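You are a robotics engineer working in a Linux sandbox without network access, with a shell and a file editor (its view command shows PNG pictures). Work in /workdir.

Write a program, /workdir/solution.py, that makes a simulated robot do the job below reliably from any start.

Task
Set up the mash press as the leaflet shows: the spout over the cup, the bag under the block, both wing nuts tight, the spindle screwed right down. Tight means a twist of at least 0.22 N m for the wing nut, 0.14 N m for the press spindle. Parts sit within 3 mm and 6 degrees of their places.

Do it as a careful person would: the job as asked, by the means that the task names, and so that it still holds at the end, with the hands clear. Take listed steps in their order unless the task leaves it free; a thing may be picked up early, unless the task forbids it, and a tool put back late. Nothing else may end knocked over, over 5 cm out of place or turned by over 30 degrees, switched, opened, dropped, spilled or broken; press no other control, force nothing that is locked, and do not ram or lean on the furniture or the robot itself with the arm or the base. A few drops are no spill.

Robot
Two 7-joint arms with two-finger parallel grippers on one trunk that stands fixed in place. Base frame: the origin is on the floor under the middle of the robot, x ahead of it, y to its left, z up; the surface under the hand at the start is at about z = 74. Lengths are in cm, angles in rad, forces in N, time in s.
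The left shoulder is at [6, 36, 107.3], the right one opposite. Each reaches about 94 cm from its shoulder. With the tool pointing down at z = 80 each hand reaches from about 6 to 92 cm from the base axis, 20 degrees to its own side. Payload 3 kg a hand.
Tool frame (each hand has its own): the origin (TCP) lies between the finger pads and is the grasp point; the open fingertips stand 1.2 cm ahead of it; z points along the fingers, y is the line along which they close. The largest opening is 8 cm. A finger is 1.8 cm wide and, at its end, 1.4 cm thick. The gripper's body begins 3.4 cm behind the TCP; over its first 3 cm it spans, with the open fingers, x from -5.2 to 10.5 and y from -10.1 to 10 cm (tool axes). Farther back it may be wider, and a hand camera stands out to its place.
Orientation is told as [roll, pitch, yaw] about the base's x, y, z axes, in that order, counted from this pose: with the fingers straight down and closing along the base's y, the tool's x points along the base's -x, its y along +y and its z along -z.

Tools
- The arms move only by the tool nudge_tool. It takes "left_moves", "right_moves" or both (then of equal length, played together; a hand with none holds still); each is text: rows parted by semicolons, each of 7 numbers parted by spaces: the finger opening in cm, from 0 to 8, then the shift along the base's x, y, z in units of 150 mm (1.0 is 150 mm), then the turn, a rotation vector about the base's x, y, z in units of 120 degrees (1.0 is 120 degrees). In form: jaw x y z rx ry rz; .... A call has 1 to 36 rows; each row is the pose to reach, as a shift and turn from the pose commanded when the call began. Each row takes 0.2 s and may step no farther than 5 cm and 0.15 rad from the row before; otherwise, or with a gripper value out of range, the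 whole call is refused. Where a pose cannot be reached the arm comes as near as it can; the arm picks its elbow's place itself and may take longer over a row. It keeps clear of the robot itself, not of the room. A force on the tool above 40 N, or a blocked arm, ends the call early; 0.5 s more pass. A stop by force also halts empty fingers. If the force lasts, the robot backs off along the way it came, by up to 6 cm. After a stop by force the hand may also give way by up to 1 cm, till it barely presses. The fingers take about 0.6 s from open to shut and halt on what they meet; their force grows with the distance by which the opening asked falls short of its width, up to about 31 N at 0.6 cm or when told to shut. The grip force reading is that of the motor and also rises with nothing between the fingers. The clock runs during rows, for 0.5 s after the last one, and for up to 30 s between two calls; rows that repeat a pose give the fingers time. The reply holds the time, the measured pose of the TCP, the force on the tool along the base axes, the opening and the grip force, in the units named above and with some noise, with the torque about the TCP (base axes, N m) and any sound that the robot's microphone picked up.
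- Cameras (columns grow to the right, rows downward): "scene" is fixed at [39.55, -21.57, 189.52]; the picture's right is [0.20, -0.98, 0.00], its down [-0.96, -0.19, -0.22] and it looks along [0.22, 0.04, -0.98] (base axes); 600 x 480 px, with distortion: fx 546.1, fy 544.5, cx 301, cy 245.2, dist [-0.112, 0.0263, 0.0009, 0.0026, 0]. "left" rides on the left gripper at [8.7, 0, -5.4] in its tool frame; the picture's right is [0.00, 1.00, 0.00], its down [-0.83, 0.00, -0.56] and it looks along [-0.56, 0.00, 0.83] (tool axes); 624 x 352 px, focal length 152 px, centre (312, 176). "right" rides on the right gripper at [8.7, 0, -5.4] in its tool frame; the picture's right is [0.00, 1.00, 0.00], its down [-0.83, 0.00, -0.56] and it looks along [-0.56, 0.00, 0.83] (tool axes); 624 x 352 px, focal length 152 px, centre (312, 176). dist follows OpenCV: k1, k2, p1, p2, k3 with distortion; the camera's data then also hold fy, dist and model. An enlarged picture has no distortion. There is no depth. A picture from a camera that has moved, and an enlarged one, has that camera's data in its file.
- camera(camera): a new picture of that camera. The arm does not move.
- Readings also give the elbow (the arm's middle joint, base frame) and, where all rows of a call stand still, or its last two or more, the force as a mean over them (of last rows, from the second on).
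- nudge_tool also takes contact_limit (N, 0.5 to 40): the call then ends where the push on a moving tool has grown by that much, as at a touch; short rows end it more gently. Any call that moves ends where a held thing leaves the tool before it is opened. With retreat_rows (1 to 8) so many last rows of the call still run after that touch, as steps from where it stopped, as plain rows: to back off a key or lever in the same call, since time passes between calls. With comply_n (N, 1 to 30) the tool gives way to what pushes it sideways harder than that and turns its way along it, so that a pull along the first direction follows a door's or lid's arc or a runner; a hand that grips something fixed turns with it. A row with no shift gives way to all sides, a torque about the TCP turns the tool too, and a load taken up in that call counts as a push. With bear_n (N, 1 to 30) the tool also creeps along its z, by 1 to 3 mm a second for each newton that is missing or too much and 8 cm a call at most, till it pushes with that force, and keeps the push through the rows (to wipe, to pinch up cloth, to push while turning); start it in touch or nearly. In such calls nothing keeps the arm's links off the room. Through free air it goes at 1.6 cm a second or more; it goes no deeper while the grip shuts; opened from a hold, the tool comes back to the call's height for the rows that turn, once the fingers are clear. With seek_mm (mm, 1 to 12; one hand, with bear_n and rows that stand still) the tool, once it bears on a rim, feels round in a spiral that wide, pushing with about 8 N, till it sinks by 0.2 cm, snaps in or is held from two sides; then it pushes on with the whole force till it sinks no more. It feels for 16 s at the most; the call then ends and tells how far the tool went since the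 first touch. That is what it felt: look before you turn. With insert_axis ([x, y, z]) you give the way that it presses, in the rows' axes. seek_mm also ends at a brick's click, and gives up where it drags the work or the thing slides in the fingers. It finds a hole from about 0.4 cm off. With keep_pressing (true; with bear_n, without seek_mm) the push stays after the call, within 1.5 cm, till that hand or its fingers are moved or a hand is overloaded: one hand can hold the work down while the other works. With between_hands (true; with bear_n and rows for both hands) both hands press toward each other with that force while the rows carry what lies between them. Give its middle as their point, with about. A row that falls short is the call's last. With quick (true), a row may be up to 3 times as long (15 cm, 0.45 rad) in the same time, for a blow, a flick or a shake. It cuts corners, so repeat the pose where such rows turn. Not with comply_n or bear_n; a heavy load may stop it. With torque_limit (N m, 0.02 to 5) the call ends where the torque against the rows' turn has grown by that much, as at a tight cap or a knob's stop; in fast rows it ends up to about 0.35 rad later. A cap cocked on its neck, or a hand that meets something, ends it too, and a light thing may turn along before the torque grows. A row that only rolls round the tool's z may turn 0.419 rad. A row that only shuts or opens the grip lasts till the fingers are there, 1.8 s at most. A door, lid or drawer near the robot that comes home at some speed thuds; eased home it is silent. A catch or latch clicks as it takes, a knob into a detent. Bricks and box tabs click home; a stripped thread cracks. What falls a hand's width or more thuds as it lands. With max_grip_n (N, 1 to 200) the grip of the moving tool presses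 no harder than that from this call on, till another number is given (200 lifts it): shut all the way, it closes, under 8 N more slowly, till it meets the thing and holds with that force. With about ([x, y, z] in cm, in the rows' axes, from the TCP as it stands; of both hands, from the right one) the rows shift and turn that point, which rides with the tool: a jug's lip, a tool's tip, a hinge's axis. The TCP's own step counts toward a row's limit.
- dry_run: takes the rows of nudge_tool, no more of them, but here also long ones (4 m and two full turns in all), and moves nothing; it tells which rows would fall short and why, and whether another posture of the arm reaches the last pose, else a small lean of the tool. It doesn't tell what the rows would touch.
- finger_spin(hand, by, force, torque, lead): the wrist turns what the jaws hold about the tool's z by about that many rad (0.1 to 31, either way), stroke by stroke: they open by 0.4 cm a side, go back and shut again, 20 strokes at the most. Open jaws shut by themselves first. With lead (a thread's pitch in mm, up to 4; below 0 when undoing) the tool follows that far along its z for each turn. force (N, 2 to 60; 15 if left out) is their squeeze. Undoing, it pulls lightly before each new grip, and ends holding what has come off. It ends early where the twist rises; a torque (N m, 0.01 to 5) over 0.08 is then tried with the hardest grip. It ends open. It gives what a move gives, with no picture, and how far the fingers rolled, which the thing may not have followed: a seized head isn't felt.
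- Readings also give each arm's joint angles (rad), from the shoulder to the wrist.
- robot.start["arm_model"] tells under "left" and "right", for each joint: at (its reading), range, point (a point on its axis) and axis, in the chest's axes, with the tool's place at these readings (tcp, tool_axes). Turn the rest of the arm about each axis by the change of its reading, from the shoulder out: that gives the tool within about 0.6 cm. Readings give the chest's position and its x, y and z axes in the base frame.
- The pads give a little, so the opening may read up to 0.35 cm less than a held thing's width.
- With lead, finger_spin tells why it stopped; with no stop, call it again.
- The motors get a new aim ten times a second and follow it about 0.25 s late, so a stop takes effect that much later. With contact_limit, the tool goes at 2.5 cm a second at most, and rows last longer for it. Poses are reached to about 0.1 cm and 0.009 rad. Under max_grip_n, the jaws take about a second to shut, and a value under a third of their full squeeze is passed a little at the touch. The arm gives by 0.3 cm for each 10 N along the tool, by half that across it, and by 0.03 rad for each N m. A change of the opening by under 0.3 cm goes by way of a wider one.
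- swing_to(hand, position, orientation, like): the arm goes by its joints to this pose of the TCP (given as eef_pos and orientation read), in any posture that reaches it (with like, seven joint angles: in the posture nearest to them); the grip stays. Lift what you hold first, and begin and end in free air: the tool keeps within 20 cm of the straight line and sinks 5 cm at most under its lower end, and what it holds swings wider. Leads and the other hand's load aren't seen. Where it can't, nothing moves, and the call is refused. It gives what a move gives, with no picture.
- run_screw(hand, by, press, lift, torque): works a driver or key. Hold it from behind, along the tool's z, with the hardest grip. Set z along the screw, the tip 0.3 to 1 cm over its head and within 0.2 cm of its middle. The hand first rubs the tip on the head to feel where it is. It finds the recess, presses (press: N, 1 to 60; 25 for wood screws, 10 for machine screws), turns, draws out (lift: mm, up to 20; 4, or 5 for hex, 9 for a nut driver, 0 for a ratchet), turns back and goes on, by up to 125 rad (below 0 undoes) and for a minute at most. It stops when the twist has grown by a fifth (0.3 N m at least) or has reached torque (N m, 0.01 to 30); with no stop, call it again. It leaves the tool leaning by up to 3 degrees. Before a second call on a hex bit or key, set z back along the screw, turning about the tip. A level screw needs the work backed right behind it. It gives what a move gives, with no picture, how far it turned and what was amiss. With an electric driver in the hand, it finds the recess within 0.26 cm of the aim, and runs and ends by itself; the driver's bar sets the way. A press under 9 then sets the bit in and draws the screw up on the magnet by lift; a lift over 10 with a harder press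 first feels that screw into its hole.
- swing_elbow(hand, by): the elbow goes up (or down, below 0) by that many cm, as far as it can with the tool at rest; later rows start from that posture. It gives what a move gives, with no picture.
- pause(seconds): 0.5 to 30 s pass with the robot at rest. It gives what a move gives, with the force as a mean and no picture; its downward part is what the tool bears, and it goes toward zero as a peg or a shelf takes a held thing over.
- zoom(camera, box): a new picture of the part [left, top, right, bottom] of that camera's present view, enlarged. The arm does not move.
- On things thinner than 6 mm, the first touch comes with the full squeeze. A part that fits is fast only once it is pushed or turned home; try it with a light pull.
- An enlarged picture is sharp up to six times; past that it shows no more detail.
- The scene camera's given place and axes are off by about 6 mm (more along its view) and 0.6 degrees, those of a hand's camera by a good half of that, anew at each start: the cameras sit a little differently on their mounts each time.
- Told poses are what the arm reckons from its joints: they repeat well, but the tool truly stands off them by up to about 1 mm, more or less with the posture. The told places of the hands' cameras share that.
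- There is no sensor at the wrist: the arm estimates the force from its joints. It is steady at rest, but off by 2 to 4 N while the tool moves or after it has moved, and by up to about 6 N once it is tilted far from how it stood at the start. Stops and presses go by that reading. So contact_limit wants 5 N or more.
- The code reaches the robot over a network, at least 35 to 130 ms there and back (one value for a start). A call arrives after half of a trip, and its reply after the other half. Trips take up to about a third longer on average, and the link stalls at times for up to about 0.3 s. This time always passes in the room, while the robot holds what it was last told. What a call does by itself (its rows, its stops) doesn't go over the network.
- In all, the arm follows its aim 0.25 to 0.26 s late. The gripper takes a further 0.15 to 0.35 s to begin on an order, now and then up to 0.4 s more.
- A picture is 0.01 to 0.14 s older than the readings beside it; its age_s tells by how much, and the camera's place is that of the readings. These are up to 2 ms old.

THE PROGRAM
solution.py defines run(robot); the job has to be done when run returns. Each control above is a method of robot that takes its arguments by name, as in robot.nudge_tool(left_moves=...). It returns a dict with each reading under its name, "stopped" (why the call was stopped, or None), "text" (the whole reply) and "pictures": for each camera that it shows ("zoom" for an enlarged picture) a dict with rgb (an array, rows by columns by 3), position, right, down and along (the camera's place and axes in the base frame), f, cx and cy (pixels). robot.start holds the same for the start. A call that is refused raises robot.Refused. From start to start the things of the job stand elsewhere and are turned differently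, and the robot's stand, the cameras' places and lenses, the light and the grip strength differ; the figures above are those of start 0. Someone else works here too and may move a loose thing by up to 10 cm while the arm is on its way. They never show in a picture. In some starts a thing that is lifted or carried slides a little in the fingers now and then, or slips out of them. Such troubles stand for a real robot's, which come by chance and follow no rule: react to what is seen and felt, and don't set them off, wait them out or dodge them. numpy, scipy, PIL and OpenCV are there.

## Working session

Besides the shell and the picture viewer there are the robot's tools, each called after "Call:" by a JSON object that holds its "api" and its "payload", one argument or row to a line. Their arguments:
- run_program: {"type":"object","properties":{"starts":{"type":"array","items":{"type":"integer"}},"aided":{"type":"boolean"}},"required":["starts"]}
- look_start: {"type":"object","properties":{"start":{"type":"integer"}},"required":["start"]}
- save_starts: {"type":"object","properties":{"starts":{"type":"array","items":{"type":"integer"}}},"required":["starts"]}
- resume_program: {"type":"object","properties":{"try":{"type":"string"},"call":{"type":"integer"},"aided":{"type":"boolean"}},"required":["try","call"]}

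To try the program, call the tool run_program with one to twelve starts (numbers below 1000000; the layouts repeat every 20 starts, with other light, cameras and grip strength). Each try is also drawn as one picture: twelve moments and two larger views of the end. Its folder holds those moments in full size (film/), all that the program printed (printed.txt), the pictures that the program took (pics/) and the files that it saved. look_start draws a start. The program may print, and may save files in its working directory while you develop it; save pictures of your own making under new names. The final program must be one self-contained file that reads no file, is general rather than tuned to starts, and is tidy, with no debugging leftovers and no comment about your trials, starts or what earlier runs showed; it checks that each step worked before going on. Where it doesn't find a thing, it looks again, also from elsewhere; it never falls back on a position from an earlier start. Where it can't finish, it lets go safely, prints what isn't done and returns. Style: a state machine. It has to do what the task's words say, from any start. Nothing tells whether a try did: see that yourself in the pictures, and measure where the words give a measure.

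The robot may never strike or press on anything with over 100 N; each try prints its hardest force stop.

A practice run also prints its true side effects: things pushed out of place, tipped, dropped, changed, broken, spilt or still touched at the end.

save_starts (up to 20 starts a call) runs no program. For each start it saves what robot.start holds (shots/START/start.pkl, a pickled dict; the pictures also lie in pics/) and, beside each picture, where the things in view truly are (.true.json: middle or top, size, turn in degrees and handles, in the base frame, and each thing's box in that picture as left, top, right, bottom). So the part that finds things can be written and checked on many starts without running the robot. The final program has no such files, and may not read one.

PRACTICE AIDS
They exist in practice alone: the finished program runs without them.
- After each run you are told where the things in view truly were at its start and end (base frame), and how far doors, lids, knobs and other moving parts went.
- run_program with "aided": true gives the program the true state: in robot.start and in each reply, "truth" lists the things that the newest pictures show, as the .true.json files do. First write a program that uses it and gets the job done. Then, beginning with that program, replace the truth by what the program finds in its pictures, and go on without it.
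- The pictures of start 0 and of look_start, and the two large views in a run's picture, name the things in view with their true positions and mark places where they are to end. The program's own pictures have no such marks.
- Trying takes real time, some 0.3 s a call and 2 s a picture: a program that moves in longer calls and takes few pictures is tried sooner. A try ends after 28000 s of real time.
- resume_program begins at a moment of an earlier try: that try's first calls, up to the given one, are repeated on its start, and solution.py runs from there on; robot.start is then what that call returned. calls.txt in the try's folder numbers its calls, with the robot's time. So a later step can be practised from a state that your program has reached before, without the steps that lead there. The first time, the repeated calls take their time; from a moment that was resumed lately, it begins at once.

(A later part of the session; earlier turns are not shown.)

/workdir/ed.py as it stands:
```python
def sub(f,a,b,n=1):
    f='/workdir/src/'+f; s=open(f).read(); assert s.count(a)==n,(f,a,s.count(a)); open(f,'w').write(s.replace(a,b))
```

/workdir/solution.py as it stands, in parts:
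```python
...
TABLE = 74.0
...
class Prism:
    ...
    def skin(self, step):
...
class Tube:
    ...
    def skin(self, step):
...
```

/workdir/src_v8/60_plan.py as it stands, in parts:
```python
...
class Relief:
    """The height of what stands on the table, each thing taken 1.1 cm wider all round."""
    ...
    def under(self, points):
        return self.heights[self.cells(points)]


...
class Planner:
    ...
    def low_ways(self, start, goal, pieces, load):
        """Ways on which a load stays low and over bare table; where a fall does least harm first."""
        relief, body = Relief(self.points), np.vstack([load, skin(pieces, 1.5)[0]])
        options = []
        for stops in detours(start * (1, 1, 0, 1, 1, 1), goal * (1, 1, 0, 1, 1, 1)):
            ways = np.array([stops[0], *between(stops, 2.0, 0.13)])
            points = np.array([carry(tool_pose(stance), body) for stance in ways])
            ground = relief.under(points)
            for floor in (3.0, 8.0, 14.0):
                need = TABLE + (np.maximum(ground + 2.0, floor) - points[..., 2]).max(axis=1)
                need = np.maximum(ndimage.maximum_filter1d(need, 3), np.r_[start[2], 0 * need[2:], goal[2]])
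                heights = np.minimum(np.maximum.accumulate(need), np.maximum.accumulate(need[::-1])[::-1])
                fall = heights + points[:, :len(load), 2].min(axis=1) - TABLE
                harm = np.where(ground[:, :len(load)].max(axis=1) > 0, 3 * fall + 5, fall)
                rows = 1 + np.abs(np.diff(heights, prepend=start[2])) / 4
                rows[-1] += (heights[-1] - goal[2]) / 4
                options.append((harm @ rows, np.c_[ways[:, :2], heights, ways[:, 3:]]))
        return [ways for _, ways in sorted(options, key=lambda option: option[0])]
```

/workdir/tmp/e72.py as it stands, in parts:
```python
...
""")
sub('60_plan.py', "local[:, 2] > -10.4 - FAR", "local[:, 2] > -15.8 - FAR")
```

```bash
cd /workdir && cat > tmp/e74.py <<'EOF'
from ed import sub
sub('60_plan.py', '''        relief, body = Relief(self.points), np.vstack([load, skin(pieces, 1.5)[0]])
        options = []
''', '''        relief, body = Relief(self.points), np.vstack([load, skin(pieces, 1.5)[0]])
        margins = np.where(np.arange(len(body)) < len(load), 4.0, 2.0)      # a load may sag in the fingers
        options = []
''')
sub('60_plan.py', '''                need = TABLE + (np.maximum(ground + 2.0, floor) - points[..., 2]).max(axis=1)
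''', '''                need = TABLE + (np.maximum(ground + margins * (ground > 0), floor) - points[..., 2]).max(axis=1)
''')
EOF
PYTHONPATH=. python3 tmp/e74.py && ./build.sh && awk 'length > 110 {print FILENAME": "FNR": "length}' solution.py; cat t_135b.py; cat src/70_job.py
```

```text
1950 solution.py
solution.py: 1510: 112
from t_135 import *
import os
if not os.path.exists('tmp/sc135.pkl'):
    V,H,sc,views=survey('067_start135'); pickle.dump([t.place for t in sc.things],open('tmp/sc135.pkl','wb'))
sc=Scene()
for t,p in zip(sc.things,pickle.load(open('tmp/sc135.pkl','rb'))): t.place=p
for t in sc.parts[:-1]: t.place=sc.press.place@t.seat
link=fake_link(135); hands=[Hand(link,'right'),Hand(link,'left')]; part=sc.parts[-1]; P=Planner(sc,part)
if __name__=='__main__':
    p=P.plan(hands); print(p.hand.side,p.cost,part.kind.holds.index(p.hold),p.grasp,p.release)
    h=p.hand; Hand.stance=property(lambda s:p.grasp); Hand.width=property(lambda s:1.3); h.jaw=0
    path=P.path(h,shifted(p.release,z=2),p.held); rows=between([p.grasp,*path[:-1]],4.0,0.13); hold=carry(sc.things[5].place,KINDS['holder'].cloud); tr=cKDTree(hold)
    for i,s in enumerate(rows):
        T=tool_pose(s); pts=carry(T@p.held,part.kind.skin)
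        print(i,s,'load low %.1f'%(pts[:,2].min()-74),'load-holder %.1f'%tr.query(pts)[0].min(),'hand-holder %.1f'%gap_to(gripper(1.3),T,hold),'knob',carry(T@p.held,(0,0,9.2)))
# ------------------------------------------------------------------------------------- the job

class State(Enum):
    """Each state names the method of Job that works it."""
    SURVEY = "survey"           # overlook the whole table
    CHOOSE = "choose"           # take up the leaflet's next step
    SEARCH = "search"           # look round where the part was last
    EXAMINE = "examine"         # look closely at a part that has fallen over
    PLAN = "plan"
    APPROACH = "approach"
    GRIP = "grip"
    CARRY = "carry"
    SET_DOWN = "set_down"       # on the table, to be gripped anew
    SEAT = "seat"
    INSPECT = "inspect"
    PEER = "peer"               # into the barrel, at the bag
    CENTRE = "centre"
    SCREW = "screw"
    FINISH = "finish"
    END = None


# Stances from which the hands overlook the table: x, y, yaw, pitch.
TOURS = {
    "left": [(50, 14, 0.0, 0.25), (72, 8, -0.3, 0.0), (64, 14, -1.57, 0.1), (66, 10, -3.0, 0.2)],
    "right": [(50, -32, 0.0, 0.25), (66, -66, -0.2, 0.0), (76, -46, 0.0, 0.0), (74, -18, 0.3, 0.1),
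              (64, -28, 1.57, 0.0), (72, -38, 3.0, 0.15), (62, -22, -1.3, 0.0)],
}
# Where to aim beside a seat after one miss, after two, and so on.
ASIDE = [(0.0, 0.0)] + [(radius * np.cos(angle), radius * np.sin(angle))
                        for radius in (0.13, 0.28) for angle in np.arange(6) * PI / 3]
SAGS = (0.0, 0.5, 1.0)      # how far down in the fingers to look for a part that was carried
TRUST = 0.6                 # the weight given to a sideways slide or a turn that one picture shows
FOUR_SIDES = (np.arange(4) - 1) * PI / 2
MAX_SETBACKS, MAX_TOURS = 20, 12


class Job:
    """The state machine: each state is a method that returns the next state."""

    def __init__(self, robot):
        self.link = Link(robot)
        self.hands = self.right, self.left = Hand(self.link, "right"), Hand(self.link, "left")
        self.scene = Scene()
        self.part = self.step = None
        self.tours = self.centrings = 0

    def run(self):
        state = State.SURVEY
        while state is not State.END:
            state = getattr(self, state.value)()

    def setback(self, why, state):
        """Goes on in that state, unless this part has had its share of trouble."""
        print(f"{self.part.name}: {why}")
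        self.part.setbacks += 1
        return state if self.part.setbacks <= MAX_SETBACKS else State.FINISH

    def withdraw(self, hand, x, y):
        """Takes the empty hand to a place high over its own side."""
        goal = stance_at(x, -y * hand.sign, TABLE + 38)
        if not hand.is_at(goal, 2.0):
            here = hand.stance
            path = self.scene.known() and Planner(self.scene).path(hand, goal)
            hand.move(*path or [shifted(here, z=max(goal[2] - here[2], 0)), goal])

    def untwist(self, hand):
        """A shoulder that has wound up is brought back before it meets the end of its range."""
        if abs(hand.reading("joint angles")[0]) > 1.9:
            self.withdraw(hand, 56, 36)
            hand.unwind()

    def park(self, hand):
        self.untwist(hand)
        self.withdraw(hand, 34, 50)

    def travel(self, hand, goal, held=None):
        """Takes the hand to the goal over all that is on the table; tells whether it got there."""
        self.park(self.right if hand is self.left else self.left)
        if held is None:
            self.untwist(hand)
        hand.lift_elbow()
        path = Planner(self.scene, None if held is None else self.part).path(hand, goal, held)
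        if not path or hand.move(*path[:-1]):
            return False
        if not hand.is_at(goal):
            hand.lift_elbow()
            hand.move(goal)
        return hand.is_at(goal)

    def look_round(self, hand, place, height, points=None, turns=(-0.5, 1.1), back=0.0):
        """Pictures from several sides, with the hand that high up and that far back from the place."""
        yaws, views = hand.bearing(place) + hand.sign * np.array(turns), []
        if abs(yaws[0] - hand.stance[3]) > abs(yaws[-1] - hand.stance[3]):
            yaws = yaws[::-1]
        for yaw in yaws:
            reach = (place - yawed(yaw) @ pose(back))[:2, 3] - hand.shoulder[:2]
            x, y = hand.shoulder[:2] + unit(reach) * np.clip(np.linalg.norm(reach), 30, 74)
            if self.travel(hand, stance_at(x, y, TABLE + height, yaw)):
                views.append(hand.look(points))
        return views

    def tour(self, hand):
        """Pictures of the hand's side of the table; each tour takes them from other places."""
        x0, y0, z0, yaw0 = ((0, 0, 32, 0.0), (-4, 5, 33, 0.3), (-3, -5, 35, -0.3))[self.tours % 3]
        views = []
        for x, y, yaw, pitch in TOURS[hand.side]:
            hand.move(stance_at(x + x0, y + y0, TABLE + z0, yaw + yaw0, pitch), step=4.8)
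            views.append(hand.look())
        if hand.white is None:
            hand.white = table_grey(views)
        return views

    def gauge_press(self, views):
        """Finds and measures the press, and by it how the cameras sit on the hands."""
        press, wide = self.scene.press, views[self.right]
        for slack in (0.8, 0.5) if self.scene.find(press, wide, FAINT) else ():
            press.place = refine(wide, press.kind, press.place, (), slack, mount_of=self.right)
        if press.place is None or belief(wide, press.kind, press.place) < SURE:
            press.place, self.right.mount = None, np.eye(4)
            return
        close = self.look_round(self.right, press.place, STUD_TIP + 7, carry(press.place, press.kind.skin),
                                FOUR_SIDES)
        press.place = refine(wide + close, press.kind, press.place, (), 0.2, mount_of=self.right)
        for slack in (0.8, 0.5):
            refine(views[self.left], press.kind, press.place, (), slack, FIXED, mount_of=self.left)

    def survey(self):
        """Finds all that is not yet seated."""
        if self.tours == MAX_TOURS:
            return State.FINISH
        views = {}
        for hand, other in ((self.left, self.right), (self.right, self.left)):
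            self.park(other)
            if self.scene.known():
                self.park(hand)
            views[hand] = self.tour(hand)
        self.tours += 1
        if self.scene.press.place is None:
            self.gauge_press(views)
        if self.scene.press.place is None:
            print("press: not found on the table")
            return State.SURVEY
        for part in self.scene.parts:
            if not part.done:
                part.place = None
        self.scene.find_all(views[self.right] + views[self.left])
        return State.CHOOSE

    def choose(self):
        self.part = next((part for part in self.scene.parts if not part.done), None)
        if self.part is None:
            return State.FINISH
        if self.part.place is None:
            print(f"{self.part.name}: not found on the table")
            return State.INSPECT
        return State.PLAN if self.part.kind.rests(self.part.place) else State.EXAMINE

    def locate(self, close):
        """Looks for the part from four sides of where it was last known to be."""
        part = self.part
        middle = carry(part.place, part.kind.skin).mean(axis=0)
        frame = middle + (part.kind.size / 2 + 2) * np.vstack([np.eye(3), -np.eye(3)]) if close else None
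        on_press = np.linalg.norm(middle[:2] - self.scene.press.place[:2, 3]) < 10
        height, back = (31, 5) if on_press and not close else (24 if close else 27, 10)
        views = self.look_round(self.left if middle[1] > 8 else self.right, pose(*middle), height, frame,
                                FOUR_SIDES, back)
        return len(views) > 1 and self.scene.find(part, views, LIKELY if close else SURE, CLEAR)

    def search(self):
        if not self.locate(close=False):
            return State.SURVEY
        return State.PLAN if self.part.kind.rests(self.part.place) else State.EXAMINE

    def examine(self):
        """Takes close pictures of a part that has fallen, to tell exactly how it lies."""
        return State.PLAN if self.locate(close=True) else self.setback("cannot make it out", State.SURVEY)

    def plan(self):
        self.step = Planner(self.scene, self.part).plan(self.hands)
        return State.APPROACH if self.step else self.setback("no way to grip it", State.SURVEY)

    def agrees(self, view, place, share=1.0):
        """Whether a close picture agrees with this place; less will do each time it is found there anew."""
        part, middle = self.part, carry(place, self.part.kind.skin).mean(axis=0)
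        doubts = sum(np.linalg.norm(middle - doubt) < 1.0 for doubt in part.doubts)
        scene = [view], part.kind, place, self.scene.solids(part)
        if belief(*scene) > share * (LIKELY / doubts if doubts else part.kind.plain) or not traces(*scene):
            return True
        part.doubts.append(middle)
        return False

    def approach(self):
        """Takes the open hand over the part, and looks whether and where exactly it lies."""
        part, step, hand = self.part, self.step, self.step.hand
        hand.jaw = step.hold.opening
        if not self.travel(hand, shifted(step.grasp, z=HOVER)):
            part.failures.append(tool_pose(step.grasp))
            return self.setback("could not get over it", State.SEARCH)
        view = hand.look(carry(part.place, part.kind.halo_and_skin))
        place = refine([view], part.kind, part.place, self.scene.solids(part), 0.8)
        if not self.agrees(view, place):
            return self.setback("it is not where it was", State.SEARCH)
        step.grasp = stance_of(place @ inverse(part.place) @ tool_pose(step.grasp), step.grasp[3])
        part.place = place
        if np.isinf(Planner(self.scene, part).grasp_cost(step, place)):
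            part.failures.append(tool_pose(step.grasp))
            return self.setback("no room for the fingers", State.PLAN)
        return State.GRIP

    def in_fingers(self, expected, sags=(0.0,), around=np.zeros((0, 3))):
        """The held part's pose in the tool frame by its outline, and the picture that shows it."""
        part, hand, others = self.part, self.step.hand, self.scene.solids(self.part)
        part.place = hand.tool @ expected
        view = hand.look(np.vstack([carry(part.place, part.kind.halo_and_skin), around]))
        fits = {sag: refine([view], part.kind, pose(z=-sag) @ part.place, others, 0.3, IN_FINGERS, hand.tool)
                for sag in sags}
        sag = max(sags, key=lambda sag: edge_match([view], part.kind, fits[sag], others) - 0.1 * sag)
        return inverse(hand.tool) @ fits[sag], view

    def grip(self):
        """Takes hold of the part and notes how it looks in the fingers."""
        part, step, hand = self.part, self.step, self.step.hand
        if hand.take(step.grasp, step.hold):
            step.seen, view = self.in_fingers(step.held)
            if self.agrees(view, hand.tool @ step.seen, 0.8):
                return State.CARRY
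            hand.set_jaw(step.hold.opening)
        part.failures.append(tool_pose(step.grasp))
        hand.move(shifted(hand.aim, z=HOVER))
        return self.setback("could not grip it", State.SEARCH)

    def carry(self):
        part, step, hand = self.part, self.step, self.step.hand
        height = part.mouth - part.drop + 2.5 if step.seats else 2.0
        arrived = self.travel(hand, shifted(step.release, z=height), step.held)
        if not hand.holds(step.hold):
            return self.lost()
        if not arrived:
            return self.put_back("could not carry it over")
        return State.SEAT if step.seats else State.SET_DOWN

    def lost(self):
        """A part that slips out over its seat may have fallen into it."""
        part, hand = self.part, self.step.hand
        part.place = pose(*(hand.tool @ self.step.held)[:2, 3], TABLE)
        if hand.width < 0.15:       # empty fingers that opened inside a hollow part would take it along
            hand.move(shifted(hand.aim, z=2.5))
        hand.set_jaw(self.step.hold.opening)
        over_seat = np.linalg.norm((part.place - self.scene.seat_of(part))[:2, 3]) < 3
        return self.setback("it slipped from the fingers", State.INSPECT if over_seat else State.SEARCH)

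    def put_back(self, why):
        """Sends the held part back to where it was taken; failing that, it goes down right here."""
        step = self.step
        print(f"{self.part.name}: {why}")
        self.part.failures.append(tool_pose(step.grasp))
        if step.release is step.grasp:
            step.release = np.r_[step.hand.stance[:2], step.grasp[2], step.hand.stance[3:]]
            return State.SET_DOWN
        step.release, step.seats = step.grasp, False
        return State.CARRY

    def let_go(self, back=0.0):
        """Opens the fingers and draws them up, and that far back along themselves."""
        hand = self.step.hand
        hand.set_jaw(self.step.hold.opening)
        self.part.place = hand.tool @ self.step.held
        hand.move(shifted(hand.aim, *1.5 * UP - back * hand.tool[:3, 2]), step=0.75)

    def set_down(self):
        hand = self.step.hand
        hand.lift_elbow()
        hand.move(shifted(self.step.release, z=-0.2), step=0.3, contact_limit=TOUCH)
        self.let_go(back=2.0)
        self.part.failures.append(tool_pose(self.step.grasp))       # so as not to go round in circles
        return self.setback("set down to be gripped anew", State.SEARCH)

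    def sight(self):
        """The held part's pose in the tool frame, as it may have slid; measures a loose guide anew."""
        part, step, guide = self.part, self.step, self.part.guide
        if guide is self.scene.press:
            seen, _ = self.in_fingers(step.seen, SAGS)
        else:
            seen, view = self.in_fingers(step.seen, SAGS, carry(guide.place, guide.kind.skin))
            guide.place = refine([view], guide.kind, guide.place, self.scene.solids(guide), 0.2, SLIDING)
        tool = step.hand.tool
        slide = tool @ seen @ inverse(tool @ step.seen)
        points = carry(tool @ step.held, part.kind.skin)
        shifts = carry(slide, points) - points
        if np.linalg.norm(shifts, axis=1).max() < 0.55 and shifts[:, 2].mean() > -0.2:
            return step.held
        turn = turned_about(points.mean(axis=0), TRUST * Rotation.from_matrix(slide[:3, :3]).as_rotvec())
        return inverse(tool) @ pose(*shifts.mean(axis=0) * (TRUST, TRUST, 1)) @ turn @ tool @ step.held

    def seat(self):
        """Lowers the held part home by touch; after a miss it rises to aim a little aside."""
        part, step, hand = self.part, self.step, self.step.hand
        hand.lift_elbow()
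        held, seat = self.sight(), self.scene.seat_of(part)
        turn = yaw_of(inverse(seat) @ hand.tool @ held)
        turn -= wrap(turn, part.kind.period) if part.keyed else 0.0
        goal = shifted(stance_of(seat @ yawed(turn) @ inverse(held), hand.stance[3]), *ASIDE[step.misses])
        hand.move(shifted(goal, z=part.mouth + 1.6))
        for height in (part.mouth + 0.7, part.drop - part.press_on):
            if hand.holds(step.hold):
                hand.move(shifted(goal, z=height), step=0.25, contact_limit=TOUCH)
        caught = goal[2] + part.caught
        if part.thread and hand.stance[2] > caught and hand.holds(step.hold) and hand.feel_in():
            caught += 0.3
        if hand.stance[2] < caught and hand.holds(step.hold):
            self.let_go()
            return State.INSPECT
        if hand.holds(step.hold):
            hand.move(np.r_[hand.aim[:2], goal[2] + part.mouth + 2.0, hand.aim[3:]], step=0.6)
        if not hand.holds(step.hold):
            return self.lost()
        step.misses += 1
        tries = 3 if part.thread else len(ASIDE)
        return State.SEAT if step.misses < tries else self.put_back("it does not go in")

    def inspect(self):
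        """Looks whether the part sits in its seat, and for a screw, how far down it is."""
        part, kind = self.part, self.part.kind
        seat, others = self.scene.seat_of(part), self.scene.solids(part)
        rises = spaced(0.0, part.mouth, 0.6)
        points = np.vstack([carry(seat @ pose(z=rise), kind.halo_and_skin) for rise in rises])
        views = self.look_round(self.right, seat, max(points[:, 2].max() - TABLE, STUD_TIP + 1) + 3, points)
        yaws = [0.0] if part.keyed else kind.yaws(seat)
        place = likeliest(views, kind, [seat @ yawed(yaw, z=rise) for yaw, rise in product(yaws, rises)],
                          others, 0.15)
        if part.name == "pan":
            place = by_accent(views, kind, place, others)
        if part.name != "bag":      # in the barrel it shows no sharp edges
            place = refine(views, kind, place, others, 0.4, IN_SEAT)
        scene = views, kind, place, others
        if belief(*scene) < LIKELY or edge_match(*scene) < kind.plain - 0.13:
            return self.setback("it is not in its seat", State.SURVEY if part.place is None else State.SEARCH)
        error = inverse(seat) @ place
        part.place = place if kind.period else place @ yawed(-yaw_of(place))
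        if part.thread and error[2, 3] < part.caught:
            if not part.tight:
                return State.SCREW
            if error[2, 3] > 0.35:
                part.tight = False
                return self.setback("it is not right down", State.SCREW)
        elif part.name == "bag" and error[2, 3] < 0.35:
            return State.PEER
        elif (np.hypot(*error[:2, 3]) > 0.3 or error[2, 3] > 0.35 or tilt_of(error) > 0.07
              or part.keyed and abs(yaw_of(error)) > 0.07):
            return self.setback("it sits askew", State.PLAN)
        part.done = True
        return State.CHOOSE

    def peer(self):
        """Looks straight down into the barrel, whether it and the bag are on the press's axis."""
        press, barrel, bag = self.scene.press, self.scene.barrel, self.part
        views = self.look_round(self.right, press.place, STUD_TIP + 4, carry(barrel.place, barrel.kind.skin),
                                (1.9, 3.0), -CAMERA_BACK)
        barrel.place = refine(views, barrel.kind, barrel.place, self.scene.solids(barrel), 0.3, SLIDING)
        bag.place = by_shading(views, self.scene.seat_of(bag))
        axes = np.array([thing.place[:2, 3] for thing in (press, barrel, bag)])
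        if np.linalg.norm(axes - np.roll(axes, 1, axis=0), axis=1).max() > 0.2 and self.centrings < 2:
            return self.setback("it lies off the middle", State.CENTRE)
        bag.done = True
        return State.CHOOSE

    def centre(self):
        """Shifts the barrel aside on the pan and back, so that its wall pushes the bag to the middle."""
        hand, barrel = self.right, self.scene.barrel
        axis, step = self.scene.press.place[:2, 3], Planner(self.scene, barrel).direct(hand, barrel.place)
        self.centrings += 1
        if step:
            hand.jaw = step.hold.opening
            if self.travel(hand, shifted(step.grasp, z=HOVER)) and hand.take(step.grasp, step.hold):
                middle = shifted(step.grasp, *axis - barrel.place[:2, 3])
                hand.move(shifted(middle, *0.3 * unit(axis - self.part.place[:2, 3])), contact_limit=TOUCH)
                hand.move(middle, contact_limit=TOUCH)
                hand.set_jaw(step.hold.opening)
            hand.move(shifted(hand.aim, z=HOVER))
        return State.PEER

    def screw(self):
        """Turns the part by half turns, gripping anew for each, till it is tight."""
        part, hand, thread = self.part, self.right, self.part.thread
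        lowest_grip = self.scene.seat_of(part) @ thread.hold.frame
        grip = part.place @ thread.hold.frame
        last, floor = hand.bearing(grip) - 0.7, lowest_grip[2, 3]
        stance = stance_at(*lowest_grip[:2, 3], np.clip(grip[2, 3], floor, floor + part.drop),
                           last + (yaw_of(grip) + PI / 2 - last) % PI)
        hand.jaw = thread.hold.opening
        if (not self.travel(hand, shifted(stance, z=4))
                or hand.move(shifted(stance, z=1), contact_limit=TOUCH)
                or hand.move(stance, step=0.25, contact_limit=TOUCH)):
            return self.setback("could not get the fingers round it", State.INSPECT)
        for _ in range(24):
            if stance[3] < last + 0.3:
                hand.set_jaw(thread.hold.opening)
                stance[3] += PI
                hand.roll_to(stance)
            hand.set_jaw(0.0, max_grip_n=thread.hold.force)
            if not hand.holds(thread.hold):
                break
            stance[2:4] = max(stance[2] - thread.pitch * (stance[3] - last) / (2 * PI), floor), last
            if hand.roll_to(stance, torque_limit=0.3):
                stance[3] = hand.aim[3]
                part.tight = self.tighten(stance, thread.torque)
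                if part.tight:
                    break
        hand.set_jaw(thread.hold.opening)
        hand.move(shifted(hand.aim, z=4))
        return State.INSPECT if part.tight else self.setback("it did not get tight", State.INSPECT)

    def tighten(self, stance, torque):
        """Turns the stance on in small steps till the twist is there; tells whether it came."""
        for _ in range(15):
            if self.right.twist() > torque:
                return True
            stance[3] -= 0.06
            self.right.roll_to(stance)
        return False

    def finish(self):
        for hand in self.hands:
            self.park(hand)
        left = [part.name for part in self.scene.parts if not part.done]
        print("Not done: " + ", ".join(left) if left else "The press is set up.")
        return State.END


def run(robot):
    Job(robot).run()
```

```bash
cd /workdir && cat > tmp/e75.py <<'EOF'
from ed import sub
sub('60_plan.py', '''            ground = relief.under(points)
            for floor in (3.0, 8.0, 14.0):
                need = TABLE + (np.maximum(ground + margins * (ground > 0), floor) - points[..., 2]).max(axis=1)
''', '''            ground = relief.under(points)
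            clear = ground + margins * (ground > 0)
            for floor in (3.0, 8.0, 14.0):
                need = TABLE + (np.maximum(clear, floor) - points[..., 2]).max(axis=1)
''')
EOF
PYTHONPATH=. python3 tmp/e75.py && ./build.sh && awk 'length > 110 {print FILENAME": "FNR": "length}' solution.py; cat build.sh; head -20 t_135.py; time timeout 120 python3 t_135b.py
```

```text
1951 solution.py
#!/bin/bash
cd /workdir; cat src/*.py > solution.py; [ "$1" = dev ] && cat hooks.py >> solution.py; python -c "import solution" && wc -l solution.py
from plain import *
def survey(run):
    V,h,link=load_plain(run); ns=sorted(V); H={s:types.SimpleNamespace(side=s,mount=np.eye(4),white=None,width=8.0) for s in('left','right')}
    left,right,close=[V[n] for n in ns[:4]],[V[n] for n in ns[4:11]],[V[n] for n in ns[11:15]]
    for v in left: v.hand=H['left']
    for n in ns[4:]: V[n].hand=H['right']
    H['left'].white=table_grey(left); H['right'].white=table_grey(right)
    sc=Scene(); press=sc.press; sc.find(press,right,FAINT)
    for slack in(.8,.5): press.place=refine(right,press.kind,press.place,(),slack,mount_of=H['right'])
    press.place=refine(right+close,press.kind,press.place,(),0.2,mount_of=H['right'])
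    for slack in(.8,.5): refine(left,press.kind,press.place,(),slack,FIXED,mount_of=H['left'])
    sc.find_all(right+left); return V,H,sc,right+left
if __name__=='__main__':
    V,H,sc,views=survey(sys.argv[1])
    for t in sc.things: print(t.name,None if t.place is None else (vec(t.place)[[0,1,2,5]],round(belief(views,t.kind,t.place,sc.solids(t)),2)))
    K=KINDS['holder']; hp=refine(views,K,sc.press.place@pose(6,-29.5),sc.solids(sc.things[5]))
    a=(views,K,hp,sc.solids(sc.things[5])); print(vec(hp),belief(*a),edge_match(*a),colour_match(*a),spill(*a))
    print([(round(m,2),vec(p)[[0,1,5]]) for m,p in search(views,K,sc.solids(sc.things[5]))])
right 1.8584498377073007 16 [ 84.11 -48.54  75.71   1.45  -0.     0.  ] [ 53.58 -43.69  75.95   2.5   -0.    -0.  ]
0 [ 84.11 -48.54  78.9    1.45   0.     0.  ] load low 3.0 load-holder 5.1 hand-holder 2.0 knob [ 83.77 -51.48  79.42]
1 [ 82.21 -48.24  78.9    1.52   0.     0.  ] load low 3.0 load-holder 3.5 hand-holder 2.0 knob [ 82.05 -51.19  79.42]
2 [ 81.25 -48.09  81.07   1.55   0.     0.  ] load low 5.2 load-holder 3.8 hand-holder 2.0 knob [ 81.2  -51.04  81.59]
3 [ 80.3  -47.93  83.24   1.59   0.     0.  ] load low 7.3 load-holder 4.8 hand-holder 2.0 knob [ 80.34 -50.89  83.76]
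4 [ 78.39 -47.63  83.5    1.65   0.     0.  ] load low 7.6 load-holder 4.3 hand-holder 2.0 knob [ 78.62 -50.58  84.02]
5 [ 76.48 -47.33  83.5    1.72   0.     0.  ] load low 7.6 load-holder 4.0 hand-holder 2.0 knob [ 76.91 -50.25  84.02]
6 [ 74.57 -47.02  83.5    1.78   0.     0.  ] load low 7.6 load-holder 4.0 hand-holder 2.0 knob [ 75.19 -49.91  84.02]
7 [ 72.66 -46.72  83.5    1.85   0.     0.  ] load low 7.6 load-holder 4.0 hand-holder 2.0 knob [ 73.47 -49.56  84.02]
8 [ 70.76 -46.42  83.5    1.91   0.     0.  ] load low 7.6 load-holder 4.0 hand-holder 2.0 knob [ 71.74 -49.2   84.02]
9 [ 68.85 -46.11  83.5    1.98   0.     0.  ] load low 7.6 load-holder 4.0 hand-holder 2.0 knob [ 70.02 -48.83  84.02]
10 [ 66.94 -45.81  83.5    2.04   0.     0.  ] load low 7.6 load-holder 4.1 hand-holder 2.0 knob [ 68.28 -48.44  84.02]
11 [ 65.03 -45.51  83.35   2.11   0.     0.  ] load low 7.4 load-holder 4.6 hand-holder 2.0 knob [ 66.54 -48.05  83.87]
12 [ 63.12 -45.2   82.01   2.17   0.     0.  ] load low 6.1 load-holder 4.4 hand-holder 2.0 knob [ 64.8  -47.64  82.54]
13 [ 61.21 -44.9   78.9    2.24   0.     0.  ] load low 3.0 load-holder 4.5 hand-holder 2.0 knob [ 63.05 -47.22  79.42]
14 [ 59.31 -44.6   78.9    2.3    0.     0.  ] load low 3.0 load-holder 6.2 hand-holder 2.0 knob [ 61.28 -46.79  79.42]
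15 [ 57.4  -44.29  78.9    2.37   0.     0.  ] load low 3.0 load-holder 8.1 hand-holder 2.0 knob [ 59.52 -46.35  79.42]
16 [ 55.49 -43.99  78.9    2.44   0.     0.  ] load low 3.0 load-holder 9.9 hand-holder 2.0 knob [ 57.74 -45.91  79.42]
17 [ 53.58 -43.69  78.9    2.5    0.     0.  ] load low 3.0 load-holder 11.7 hand-holder 2.0 knob [ 55.95 -45.45  79.42]
real	0m10.936s
user	0m8.642s
sys	0m2.008s
```

```bash
cd /workdir && rm -rf src_v9 && cp -r src src_v9 && cp solution.py solution_v9.py && tail -5 solution.py
```

```text
        return State.END


def run(robot):
    Job(robot).run()
```

Call:
{"api": "run_program", "payload": {
  "starts": [140,141,142,143,144,145,146,147,148,149]
}}

```text
start 140: the program ran to its end; ended at 1334 s after 664 calls; force stops 0; side effects: none; picture: runs/069_start140/film.png
truly, at the start (base frame, cm): drip cup middle [55.3, -14.3, 75.8], turned -124.0 degrees; drip pan middle [48.5, 3.6, 75.0], turned -102.0 degrees; perforated barrel middle [73.6, 9.4, 77.3], turned -120.0 degrees; cassava mash bag middle [86.4, 17.7, 76.6], turned -116.0 degrees; pressing block middle [80.3, -33.4, 75.8], turned -52.0 degrees; cross beam middle [56.5, -31.0, 75.4], turned -66.0 degrees; wing nut middle [69.5, -30.9, 75.2], turned -88.0 degrees; wing nut middle [64.6, -44.8, 75.2], turned 72.0 degrees; press spindle middle [92.8, -42.0, 75.5], turned 46.0 degrees; new millstone middle [64.6, -57.5, 76.5], turned -80.0 degrees; thumb nut middle [58.1, -67.5, 74.8], turned 90.0 degrees
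truly, at the end (base frame, cm): drip cup middle [62.1, -14.0, 76.4], turned 141.0 degrees; drip pan middle [70.4, -14.0, 79.5], turned -91.0 degrees; perforated barrel middle [72.1, -14.0, 82.2], turned -118.0 degrees; cassava mash bag middle [72.1, -13.9, 82.0], turned 94.0 degrees; pressing block middle [72.1, -14.1, 86.4], turned 60.0 degrees; cross beam middle [72.1, -13.9, 91.4], turned -90.0 degrees; wing nut middle [72.1, -6.2, 93.2], turned -176.0 degrees; wing nut middle [72.1, -21.8, 93.2], turned -9.0 degrees; press spindle middle [72.1, -13.9, 93.2], turned 102.0 degrees
cup: it is not where it was
cup: it slipped from the fingers
barrel: it slipped from the fingers
bag: set down to be gripped anew
beam: it slipped from the fingers
nut: it slipped from the fingers
nut: it slipped from the fingers
nut: it slipped from the fingers
spindle: set down to be gripped anew
The press is set up.

start 141: the program ran to its end; ended at 969 s after 500 calls; force stops 0; side effects: none; picture: runs/069_start141/film.png
truly, at the start (base frame, cm): drip cup middle [53.7, -6.7, 75.8], turned -125.0 degrees; drip pan middle [57.1, 9.5, 75.0], turned 88.0 degrees; perforated barrel middle [77.3, -3.8, 77.3], turned -83.0 degrees; cassava mash bag middle [76.3, 6.2, 76.6], turned -91.0 degrees; pressing block middle [70.5, -39.2, 75.8], turned 10.0 degrees; cross beam middle [45.0, -40.4, 75.4], turned 20.0 degrees; wing nut middle [50.3, -27.4, 75.2], turned -40.0 degrees; wing nut middle [49.7, -50.2, 75.2], turned 173.0 degrees; press spindle middle [84.7, -48.9, 75.5], turned 81.0 degrees; new millstone middle [59.6, -62.5, 76.5], turned -80.0 degrees; spindle holder middle [73.1, -48.5, 75.8], turned -90.0 degrees
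truly, at the end (base frame, cm): drip cup middle [57.0, -19.0, 76.4], turned -155.0 degrees; drip pan middle [65.4, -18.9, 79.5], turned -89.0 degrees; perforated barrel middle [67.1, -19.0, 82.2], turned -37.0 degrees; cassava mash bag middle [67.0, -18.9, 82.0], turned -42.0 degrees; pressing block middle [67.0, -19.0, 86.4], turned 40.0 degrees; cross beam middle [67.1, -18.9, 91.4], turned 90.0 degrees; wing nut middle [67.1, -11.2, 93.2], turned 17.0 degrees; wing nut middle [67.1, -26.8, 93.2], turned 177.0 degrees; press spindle middle [67.1, -18.9, 93.2], turned -146.0 degrees
bag: could not grip it
bag: it slipped from the fingers
spindle: set down to be gripped anew
The press is set up.

start 142: the program ran to its end; ended at 958 s after 524 calls; force stops 0; side effects: none; picture: runs/069_start142/film.png
truly, at the start (base frame, cm): drip cup middle [49.6, -11.8, 75.8], turned 171.0 degrees; drip pan middle [59.7, 5.5, 75.0], turned 89.0 degrees; perforated barrel middle [78.6, -8.2, 77.3], turned 154.0 degrees; cassava mash bag middle [75.4, 2.8, 76.6], turned 70.0 degrees; pressing block middle [71.0, -37.4, 75.8], turned -77.0 degrees; cross beam middle [47.4, -42.4, 75.4], turned 126.0 degrees; wing nut middle [52.7, -27.9, 75.2], turned -92.0 degrees; wing nut middle [61.5, -38.9, 75.2], turned -110.0 degrees; press spindle middle [83.1, -49.0, 75.5], turned -161.0 degrees; new millstone middle [59.6, -62.5, 76.5], turned -80.0 degrees; spindle holder middle [73.1, -48.5, 75.8], turned -90.0 degrees
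truly, at the end (base frame, cm): drip cup middle [57.0, -19.0, 76.4], turned 166.0 degrees; drip pan middle [65.4, -19.0, 79.5], turned -89.0 degrees; perforated barrel middle [67.0, -18.9, 82.2], turned 162.0 degrees; cassava mash bag middle [67.1, -18.9, 82.0], turned 70.0 degrees; pressing block middle [67.1, -19.0, 86.4], turned 84.0 degrees; cross beam middle [67.0, -19.0, 91.4], turned -90.0 degrees; wing nut middle [67.1, -11.2, 93.2], turned -177.0 degrees; wing nut middle [67.1, -26.8, 93.2], turned -180.0 degrees; press spindle middle [67.0, -19.0, 93.2], turned 124.0 degrees
pan: it slipped from the fingers
block: it slipped from the fingers
spindle: set down to be gripped anew
The press is set up.

start 143: the program ran to its end; ended at 1112 s after 575 calls; force stops 0; side effects: none; picture: runs/069_start143/film.png
truly, at the start (base frame, cm): drip cup middle [52.7, -7.2, 75.8], turned 9.0 degrees; drip pan middle [52.7, 8.5, 75.0], turned -137.0 degrees; perforated barrel middle [82.0, 4.4, 77.3], turned 77.0 degrees; cassava mash bag middle [80.6, 14.4, 76.6], turned -42.0 degrees; pressing block middle [81.2, -33.3, 75.8], turned -66.0 degrees; cross beam middle [47.6, -30.4, 75.4], turned 62.0 degrees; wing nut middle [59.3, -23.8, 75.2], turned 89.0 degrees; wing nut middle [68.2, -30.0, 75.2], turned 23.0 degrees; press spindle middle [62.8, -44.5, 75.5], turned -158.0 degrees
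truly, at the end (base frame, cm): drip cup middle [62.0, -13.9, 76.4], turned -44.0 degrees; drip pan middle [70.3, -13.9, 79.5], turned -91.0 degrees; perforated barrel middle [72.1, -14.0, 82.2], turned -28.0 degrees; cassava mash bag middle [72.0, -14.0, 82.0], turned -47.0 degrees; pressing block middle [72.1, -13.9, 86.4], turned 42.0 degrees; cross beam middle [72.0, -14.0, 91.4], turned 90.0 degrees; wing nut middle [72.1, -21.8, 93.2], turned -11.0 degrees; wing nut middle [72.1, -6.2, 93.2], turned -1.0 degrees; press spindle middle [72.0, -14.0, 93.2], turned 101.0 degrees
barrel: set down to be gripped anew
bag: set down to be gripped anew
bag: it is not where it was
spindle: set down to be gripped anew
The press is set up.

start 144: the program ran to its end; ended at 1044 s after 551 calls; force stops 0; side effects: none; picture: runs/069_start144/film.png
truly, at the start (base frame, cm): drip cup middle [57.9, -11.5, 75.8], turned 4.0 degrees; drip pan middle [41.2, 3.2, 75.0], turned -111.0 degrees; perforated barrel middle [66.4, 9.0, 77.3], turned -99.0 degrees; cassava mash bag middle [76.1, 13.1, 76.6], turned 24.0 degrees; pressing block middle [77.6, -39.2, 75.8], turned -178.0 degrees; cross beam middle [43.4, -40.4, 75.4], turned -147.0 degrees; wing nut middle [58.8, -41.6, 75.2], turned -149.0 degrees; wing nut middle [77.9, -31.5, 75.2], turned -112.0 degrees; press spindle middle [89.5, -48.4, 75.5], turned 171.0 degrees
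truly, at the end (base frame, cm): drip cup middle [57.1, -19.1, 76.4], turned 11.0 degrees; drip pan middle [65.3, -19.0, 79.5], turned -91.0 degrees; perforated barrel middle [67.1, -19.0, 82.2], turned -107.0 degrees; cassava mash bag middle [67.1, -19.0, 82.0], turned 19.0 degrees; pressing block middle [67.1, -19.0, 86.4], turned -107.0 degrees; cross beam middle [67.1, -19.0, 91.4], turned -90.0 degrees; wing nut middle [67.1, -26.8, 93.2], turned 172.0 degrees; wing nut middle [67.1, -11.2, 93.2], turned -177.0 degrees; press spindle middle [67.1, -19.0, 93.2], turned 124.0 degrees
bag: set down to be gripped anew
nut: set down to be gripped anew
spindle: set down to be gripped anew
The press is set up.

start 145: the program ran to its end; ended at 904 s after 479 calls; force stops 0; side effects: none; picture: runs/069_start145/film.png
truly, at the start (base frame, cm): drip cup middle [51.6, -12.2, 75.8], turned -78.0 degrees; drip pan middle [61.0, 17.2, 75.0], turned 175.0 degrees; perforated barrel middle [69.1, 1.9, 77.3], turned 97.0 degrees; cassava mash bag middle [56.0, -2.6, 76.6], turned -26.0 degrees; pressing block middle [73.1, -39.3, 75.8], turned -79.0 degrees; cross beam middle [49.0, -39.9, 75.4], turned 154.0 degrees; wing nut middle [63.4, -39.6, 75.2], turned -146.0 degrees; wing nut middle [61.9, -51.0, 75.2], turned -37.0 degrees; press spindle middle [89.6, -49.6, 75.5], turned 30.0 degrees; new millstone middle [59.6, -62.5, 76.5], turned -80.0 degrees; spindle holder middle [73.0, -48.5, 75.8], turned -90.0 degrees
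truly, at the end (base frame, cm): drip cup middle [57.1, -19.0, 76.4], turned -168.0 degrees; drip pan middle [65.3, -18.9, 79.5], turned -89.0 degrees; perforated barrel middle [67.0, -19.0, 82.2], turned 86.0 degrees; cassava mash bag middle [67.2, -19.1, 82.0], turned -41.0 degrees; pressing block middle [67.0, -18.9, 86.4], turned 37.0 degrees; cross beam middle [67.1, -18.9, 91.4], turned -90.0 degrees; wing nut middle [67.1, -26.8, 93.2], turned 177.0 degrees; wing nut middle [67.1, -11.2, 93.2], turned 7.0 degrees; press spindle middle [67.1, -18.9, 93.2], turned -134.0 degrees
bag: it lies off the middle
spindle: set down to be gripped anew
The press is set up.

start 146: the program ran to its end; ended at 1016 s after 526 calls; force stops 0; side effects: none; picture: runs/069_start146/film.png
truly, at the start (base frame, cm): drip cup middle [59.1, -6.8, 75.8], turned -131.0 degrees; drip pan middle [62.6, 9.4, 75.0], turned -164.0 degrees; perforated barrel middle [82.3, -3.8, 77.3], turned -108.0 degrees; cassava mash bag middle [79.4, 7.9, 76.6], turned 1.0 degrees; pressing block middle [84.2, -24.2, 75.8], turned 72.0 degrees; cross beam middle [52.8, -24.2, 75.4], turned -58.0 degrees; wing nut middle [67.7, -33.0, 75.2], turned -113.0 degrees; wing nut middle [54.0, -38.8, 75.2], turned 84.0 degrees; press spindle middle [81.2, -36.3, 75.5], turned 97.0 degrees
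truly, at the end (base frame, cm): drip cup middle [62.0, -14.0, 76.4], turned 106.0 degrees; drip pan middle [70.4, -14.0, 79.5], turned -92.0 degrees; perforated barrel middle [72.1, -14.0, 82.2], turned 121.0 degrees; cassava mash bag middle [72.1, -13.9, 82.0], turned -11.0 degrees; pressing block middle [72.2, -14.0, 86.4], turned 106.0 degrees; cross beam middle [72.1, -14.0, 91.4], turned -90.0 degrees; wing nut middle [72.1, -21.8, 93.2], turned -179.0 degrees; wing nut middle [72.1, -6.2, 93.2], turned 10.0 degrees; press spindle middle [72.1, -14.0, 93.2], turned 135.0 degrees
barrel: set down to be gripped anew
bag: set down to be gripped anew
spindle: set down to be gripped anew
The press is set up.

start 147: the program ran to its end; ended at 1096 s after 565 calls; force stops 0; side effects: none; picture: runs/069_start147/film.png
truly, at the start (base frame, cm): drip cup middle [53.5, 1.1, 75.8], turned 135.0 degrees; drip pan middle [57.5, 16.1, 75.0], turned 60.0 degrees; perforated barrel middle [84.5, -0.8, 77.3], turned 8.0 degrees; cassava mash bag middle [80.9, 9.3, 76.6], turned 28.0 degrees; pressing block middle [83.7, -24.5, 75.8], turned -83.0 degrees; cross beam middle [56.5, -28.5, 75.4], turned -27.0 degrees; wing nut middle [71.0, -34.2, 75.2], turned 154.0 degrees; wing nut middle [49.8, -42.6, 75.2], turned 164.0 degrees; press spindle middle [71.4, -45.2, 75.5], turned 23.0 degrees
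truly, at the end (base frame, cm): drip cup middle [62.1, -14.0, 76.4], turned 90.0 degrees; drip pan middle [70.3, -14.1, 79.5], turned -91.0 degrees; perforated barrel middle [72.1, -14.0, 82.2], turned -128.0 degrees; cassava mash bag middle [72.1, -14.0, 82.0], turned 25.0 degrees; pressing block middle [72.1, -14.1, 86.4], turned -49.0 degrees; cross beam middle [72.1, -14.1, 91.4], turned 90.0 degrees; wing nut middle [72.1, -21.8, 93.2], turned 158.0 degrees; wing nut middle [72.1, -6.2, 93.2], turned -171.0 degrees; press spindle middle [72.1, -14.1, 93.2], turned 135.0 degrees
barrel: set down to be gripped anew
bag: set down to be gripped anew
nut: set down to be gripped anew
spindle: set down to be gripped anew
The press is set up.

start 148: the program ran to its end; ended at 1336 s after 694 calls; force stops 2, the hardest at 42 N; side effects: none; picture: runs/069_start148/film.png
truly, at the start (base frame, cm): drip cup middle [50.6, -6.7, 75.8], turned -69.0 degrees; drip pan middle [62.5, 11.7, 75.0], turned 169.0 degrees; perforated barrel middle [84.1, -1.3, 77.3], turned -70.0 degrees; cassava mash bag middle [79.1, 11.3, 76.6], turned 4.0 degrees; pressing block middle [83.8, -32.1, 75.8], turned -1.0 degrees; cross beam middle [51.5, -28.1, 75.4], turned 121.0 degrees; wing nut middle [65.0, -29.8, 75.2], turned 0.0 degrees; wing nut middle [62.8, -33.7, 75.2], turned 172.0 degrees; press spindle middle [70.7, -39.7, 75.5], turned -134.0 degrees
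truly, at the end (base frame, cm): drip cup middle [62.1, -14.0, 76.4], turned -118.0 degrees; drip pan middle [70.3, -13.9, 79.5], turned -90.0 degrees; perforated barrel middle [72.0, -14.0, 82.2], turned 154.0 degrees; cassava mash bag middle [72.0, -14.0, 82.0], turned -75.0 degrees; pressing block middle [72.1, -14.0, 86.4], turned -24.0 degrees; cross beam middle [72.0, -14.1, 91.4], turned -90.0 degrees; wing nut middle [72.0, -6.2, 93.2], turned -35.0 degrees; wing nut middle [72.0, -21.8, 93.2], turned 174.0 degrees; press spindle middle [72.0, -14.1, 93.2], turned -45.0 degrees
barrel: set down to be gripped anew
bag: it is not where it was
bag: set down to be gripped anew
beam: it slipped from the fingers
nut: set down to be gripped anew
spindle: could not carry it over
spindle: could not carry it over
spindle: set down to be gripped anew
spindle: no room for the fingers
spindle: no room for the fingers
spindle: set down to be gripped anew
spindle: set down to be gripped anew
The press is set up.

start 149: the program ran to its end; ended at 949 s after 500 calls; force stops 0; side effects: none; picture: runs/069_start149/film.png
truly, at the start (base frame, cm): drip cup middle [55.4, -8.6, 75.8], turned 133.0 degrees; drip pan middle [62.7, 7.9, 75.0], turned -146.0 degrees; perforated barrel middle [78.3, -10.7, 77.3], turned 39.0 degrees; cassava mash bag middle [79.2, 10.1, 76.6], turned -128.0 degrees; pressing block middle [73.9, -37.9, 75.8], turned 128.0 degrees; cross beam middle [44.5, -31.9, 75.4], turned 27.0 degrees; wing nut middle [62.6, -36.2, 75.2], turned -135.0 degrees; wing nut middle [60.6, -45.6, 75.2], turned -162.0 degrees; press spindle middle [83.9, -46.9, 75.5], turned -4.0 degrees; new millstone middle [59.6, -62.5, 76.5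], turned -80.0 degrees; spindle holder middle [73.1, -48.5, 75.8], turned -90.0 degrees; thumb nut middle [53.1, -72.5, 74.8], turned 90.0 degrees
truly, at the end (base frame, cm): drip cup middle [57.1, -19.0, 76.4], turned 133.0 degrees; drip pan middle [65.4, -19.0, 79.5], turned -91.0 degrees; perforated barrel middle [67.1, -19.0, 82.2], turned 38.0 degrees; cassava mash bag middle [67.1, -19.0, 82.0], turned -136.0 degrees; pressing block middle [67.1, -18.9, 86.4], turned -115.0 degrees; cross beam middle [67.1, -19.0, 91.4], turned 90.0 degrees; wing nut middle [67.1, -11.2, 93.2], turned -174.0 degrees; wing nut middle [67.1, -26.8, 93.2], turned 174.0 degrees; press spindle middle [67.1, -19.0, 93.2], turned 124.0 degrees
bag: set down to be gripped anew
spindle: set down to be gripped anew
The press is set up.
```

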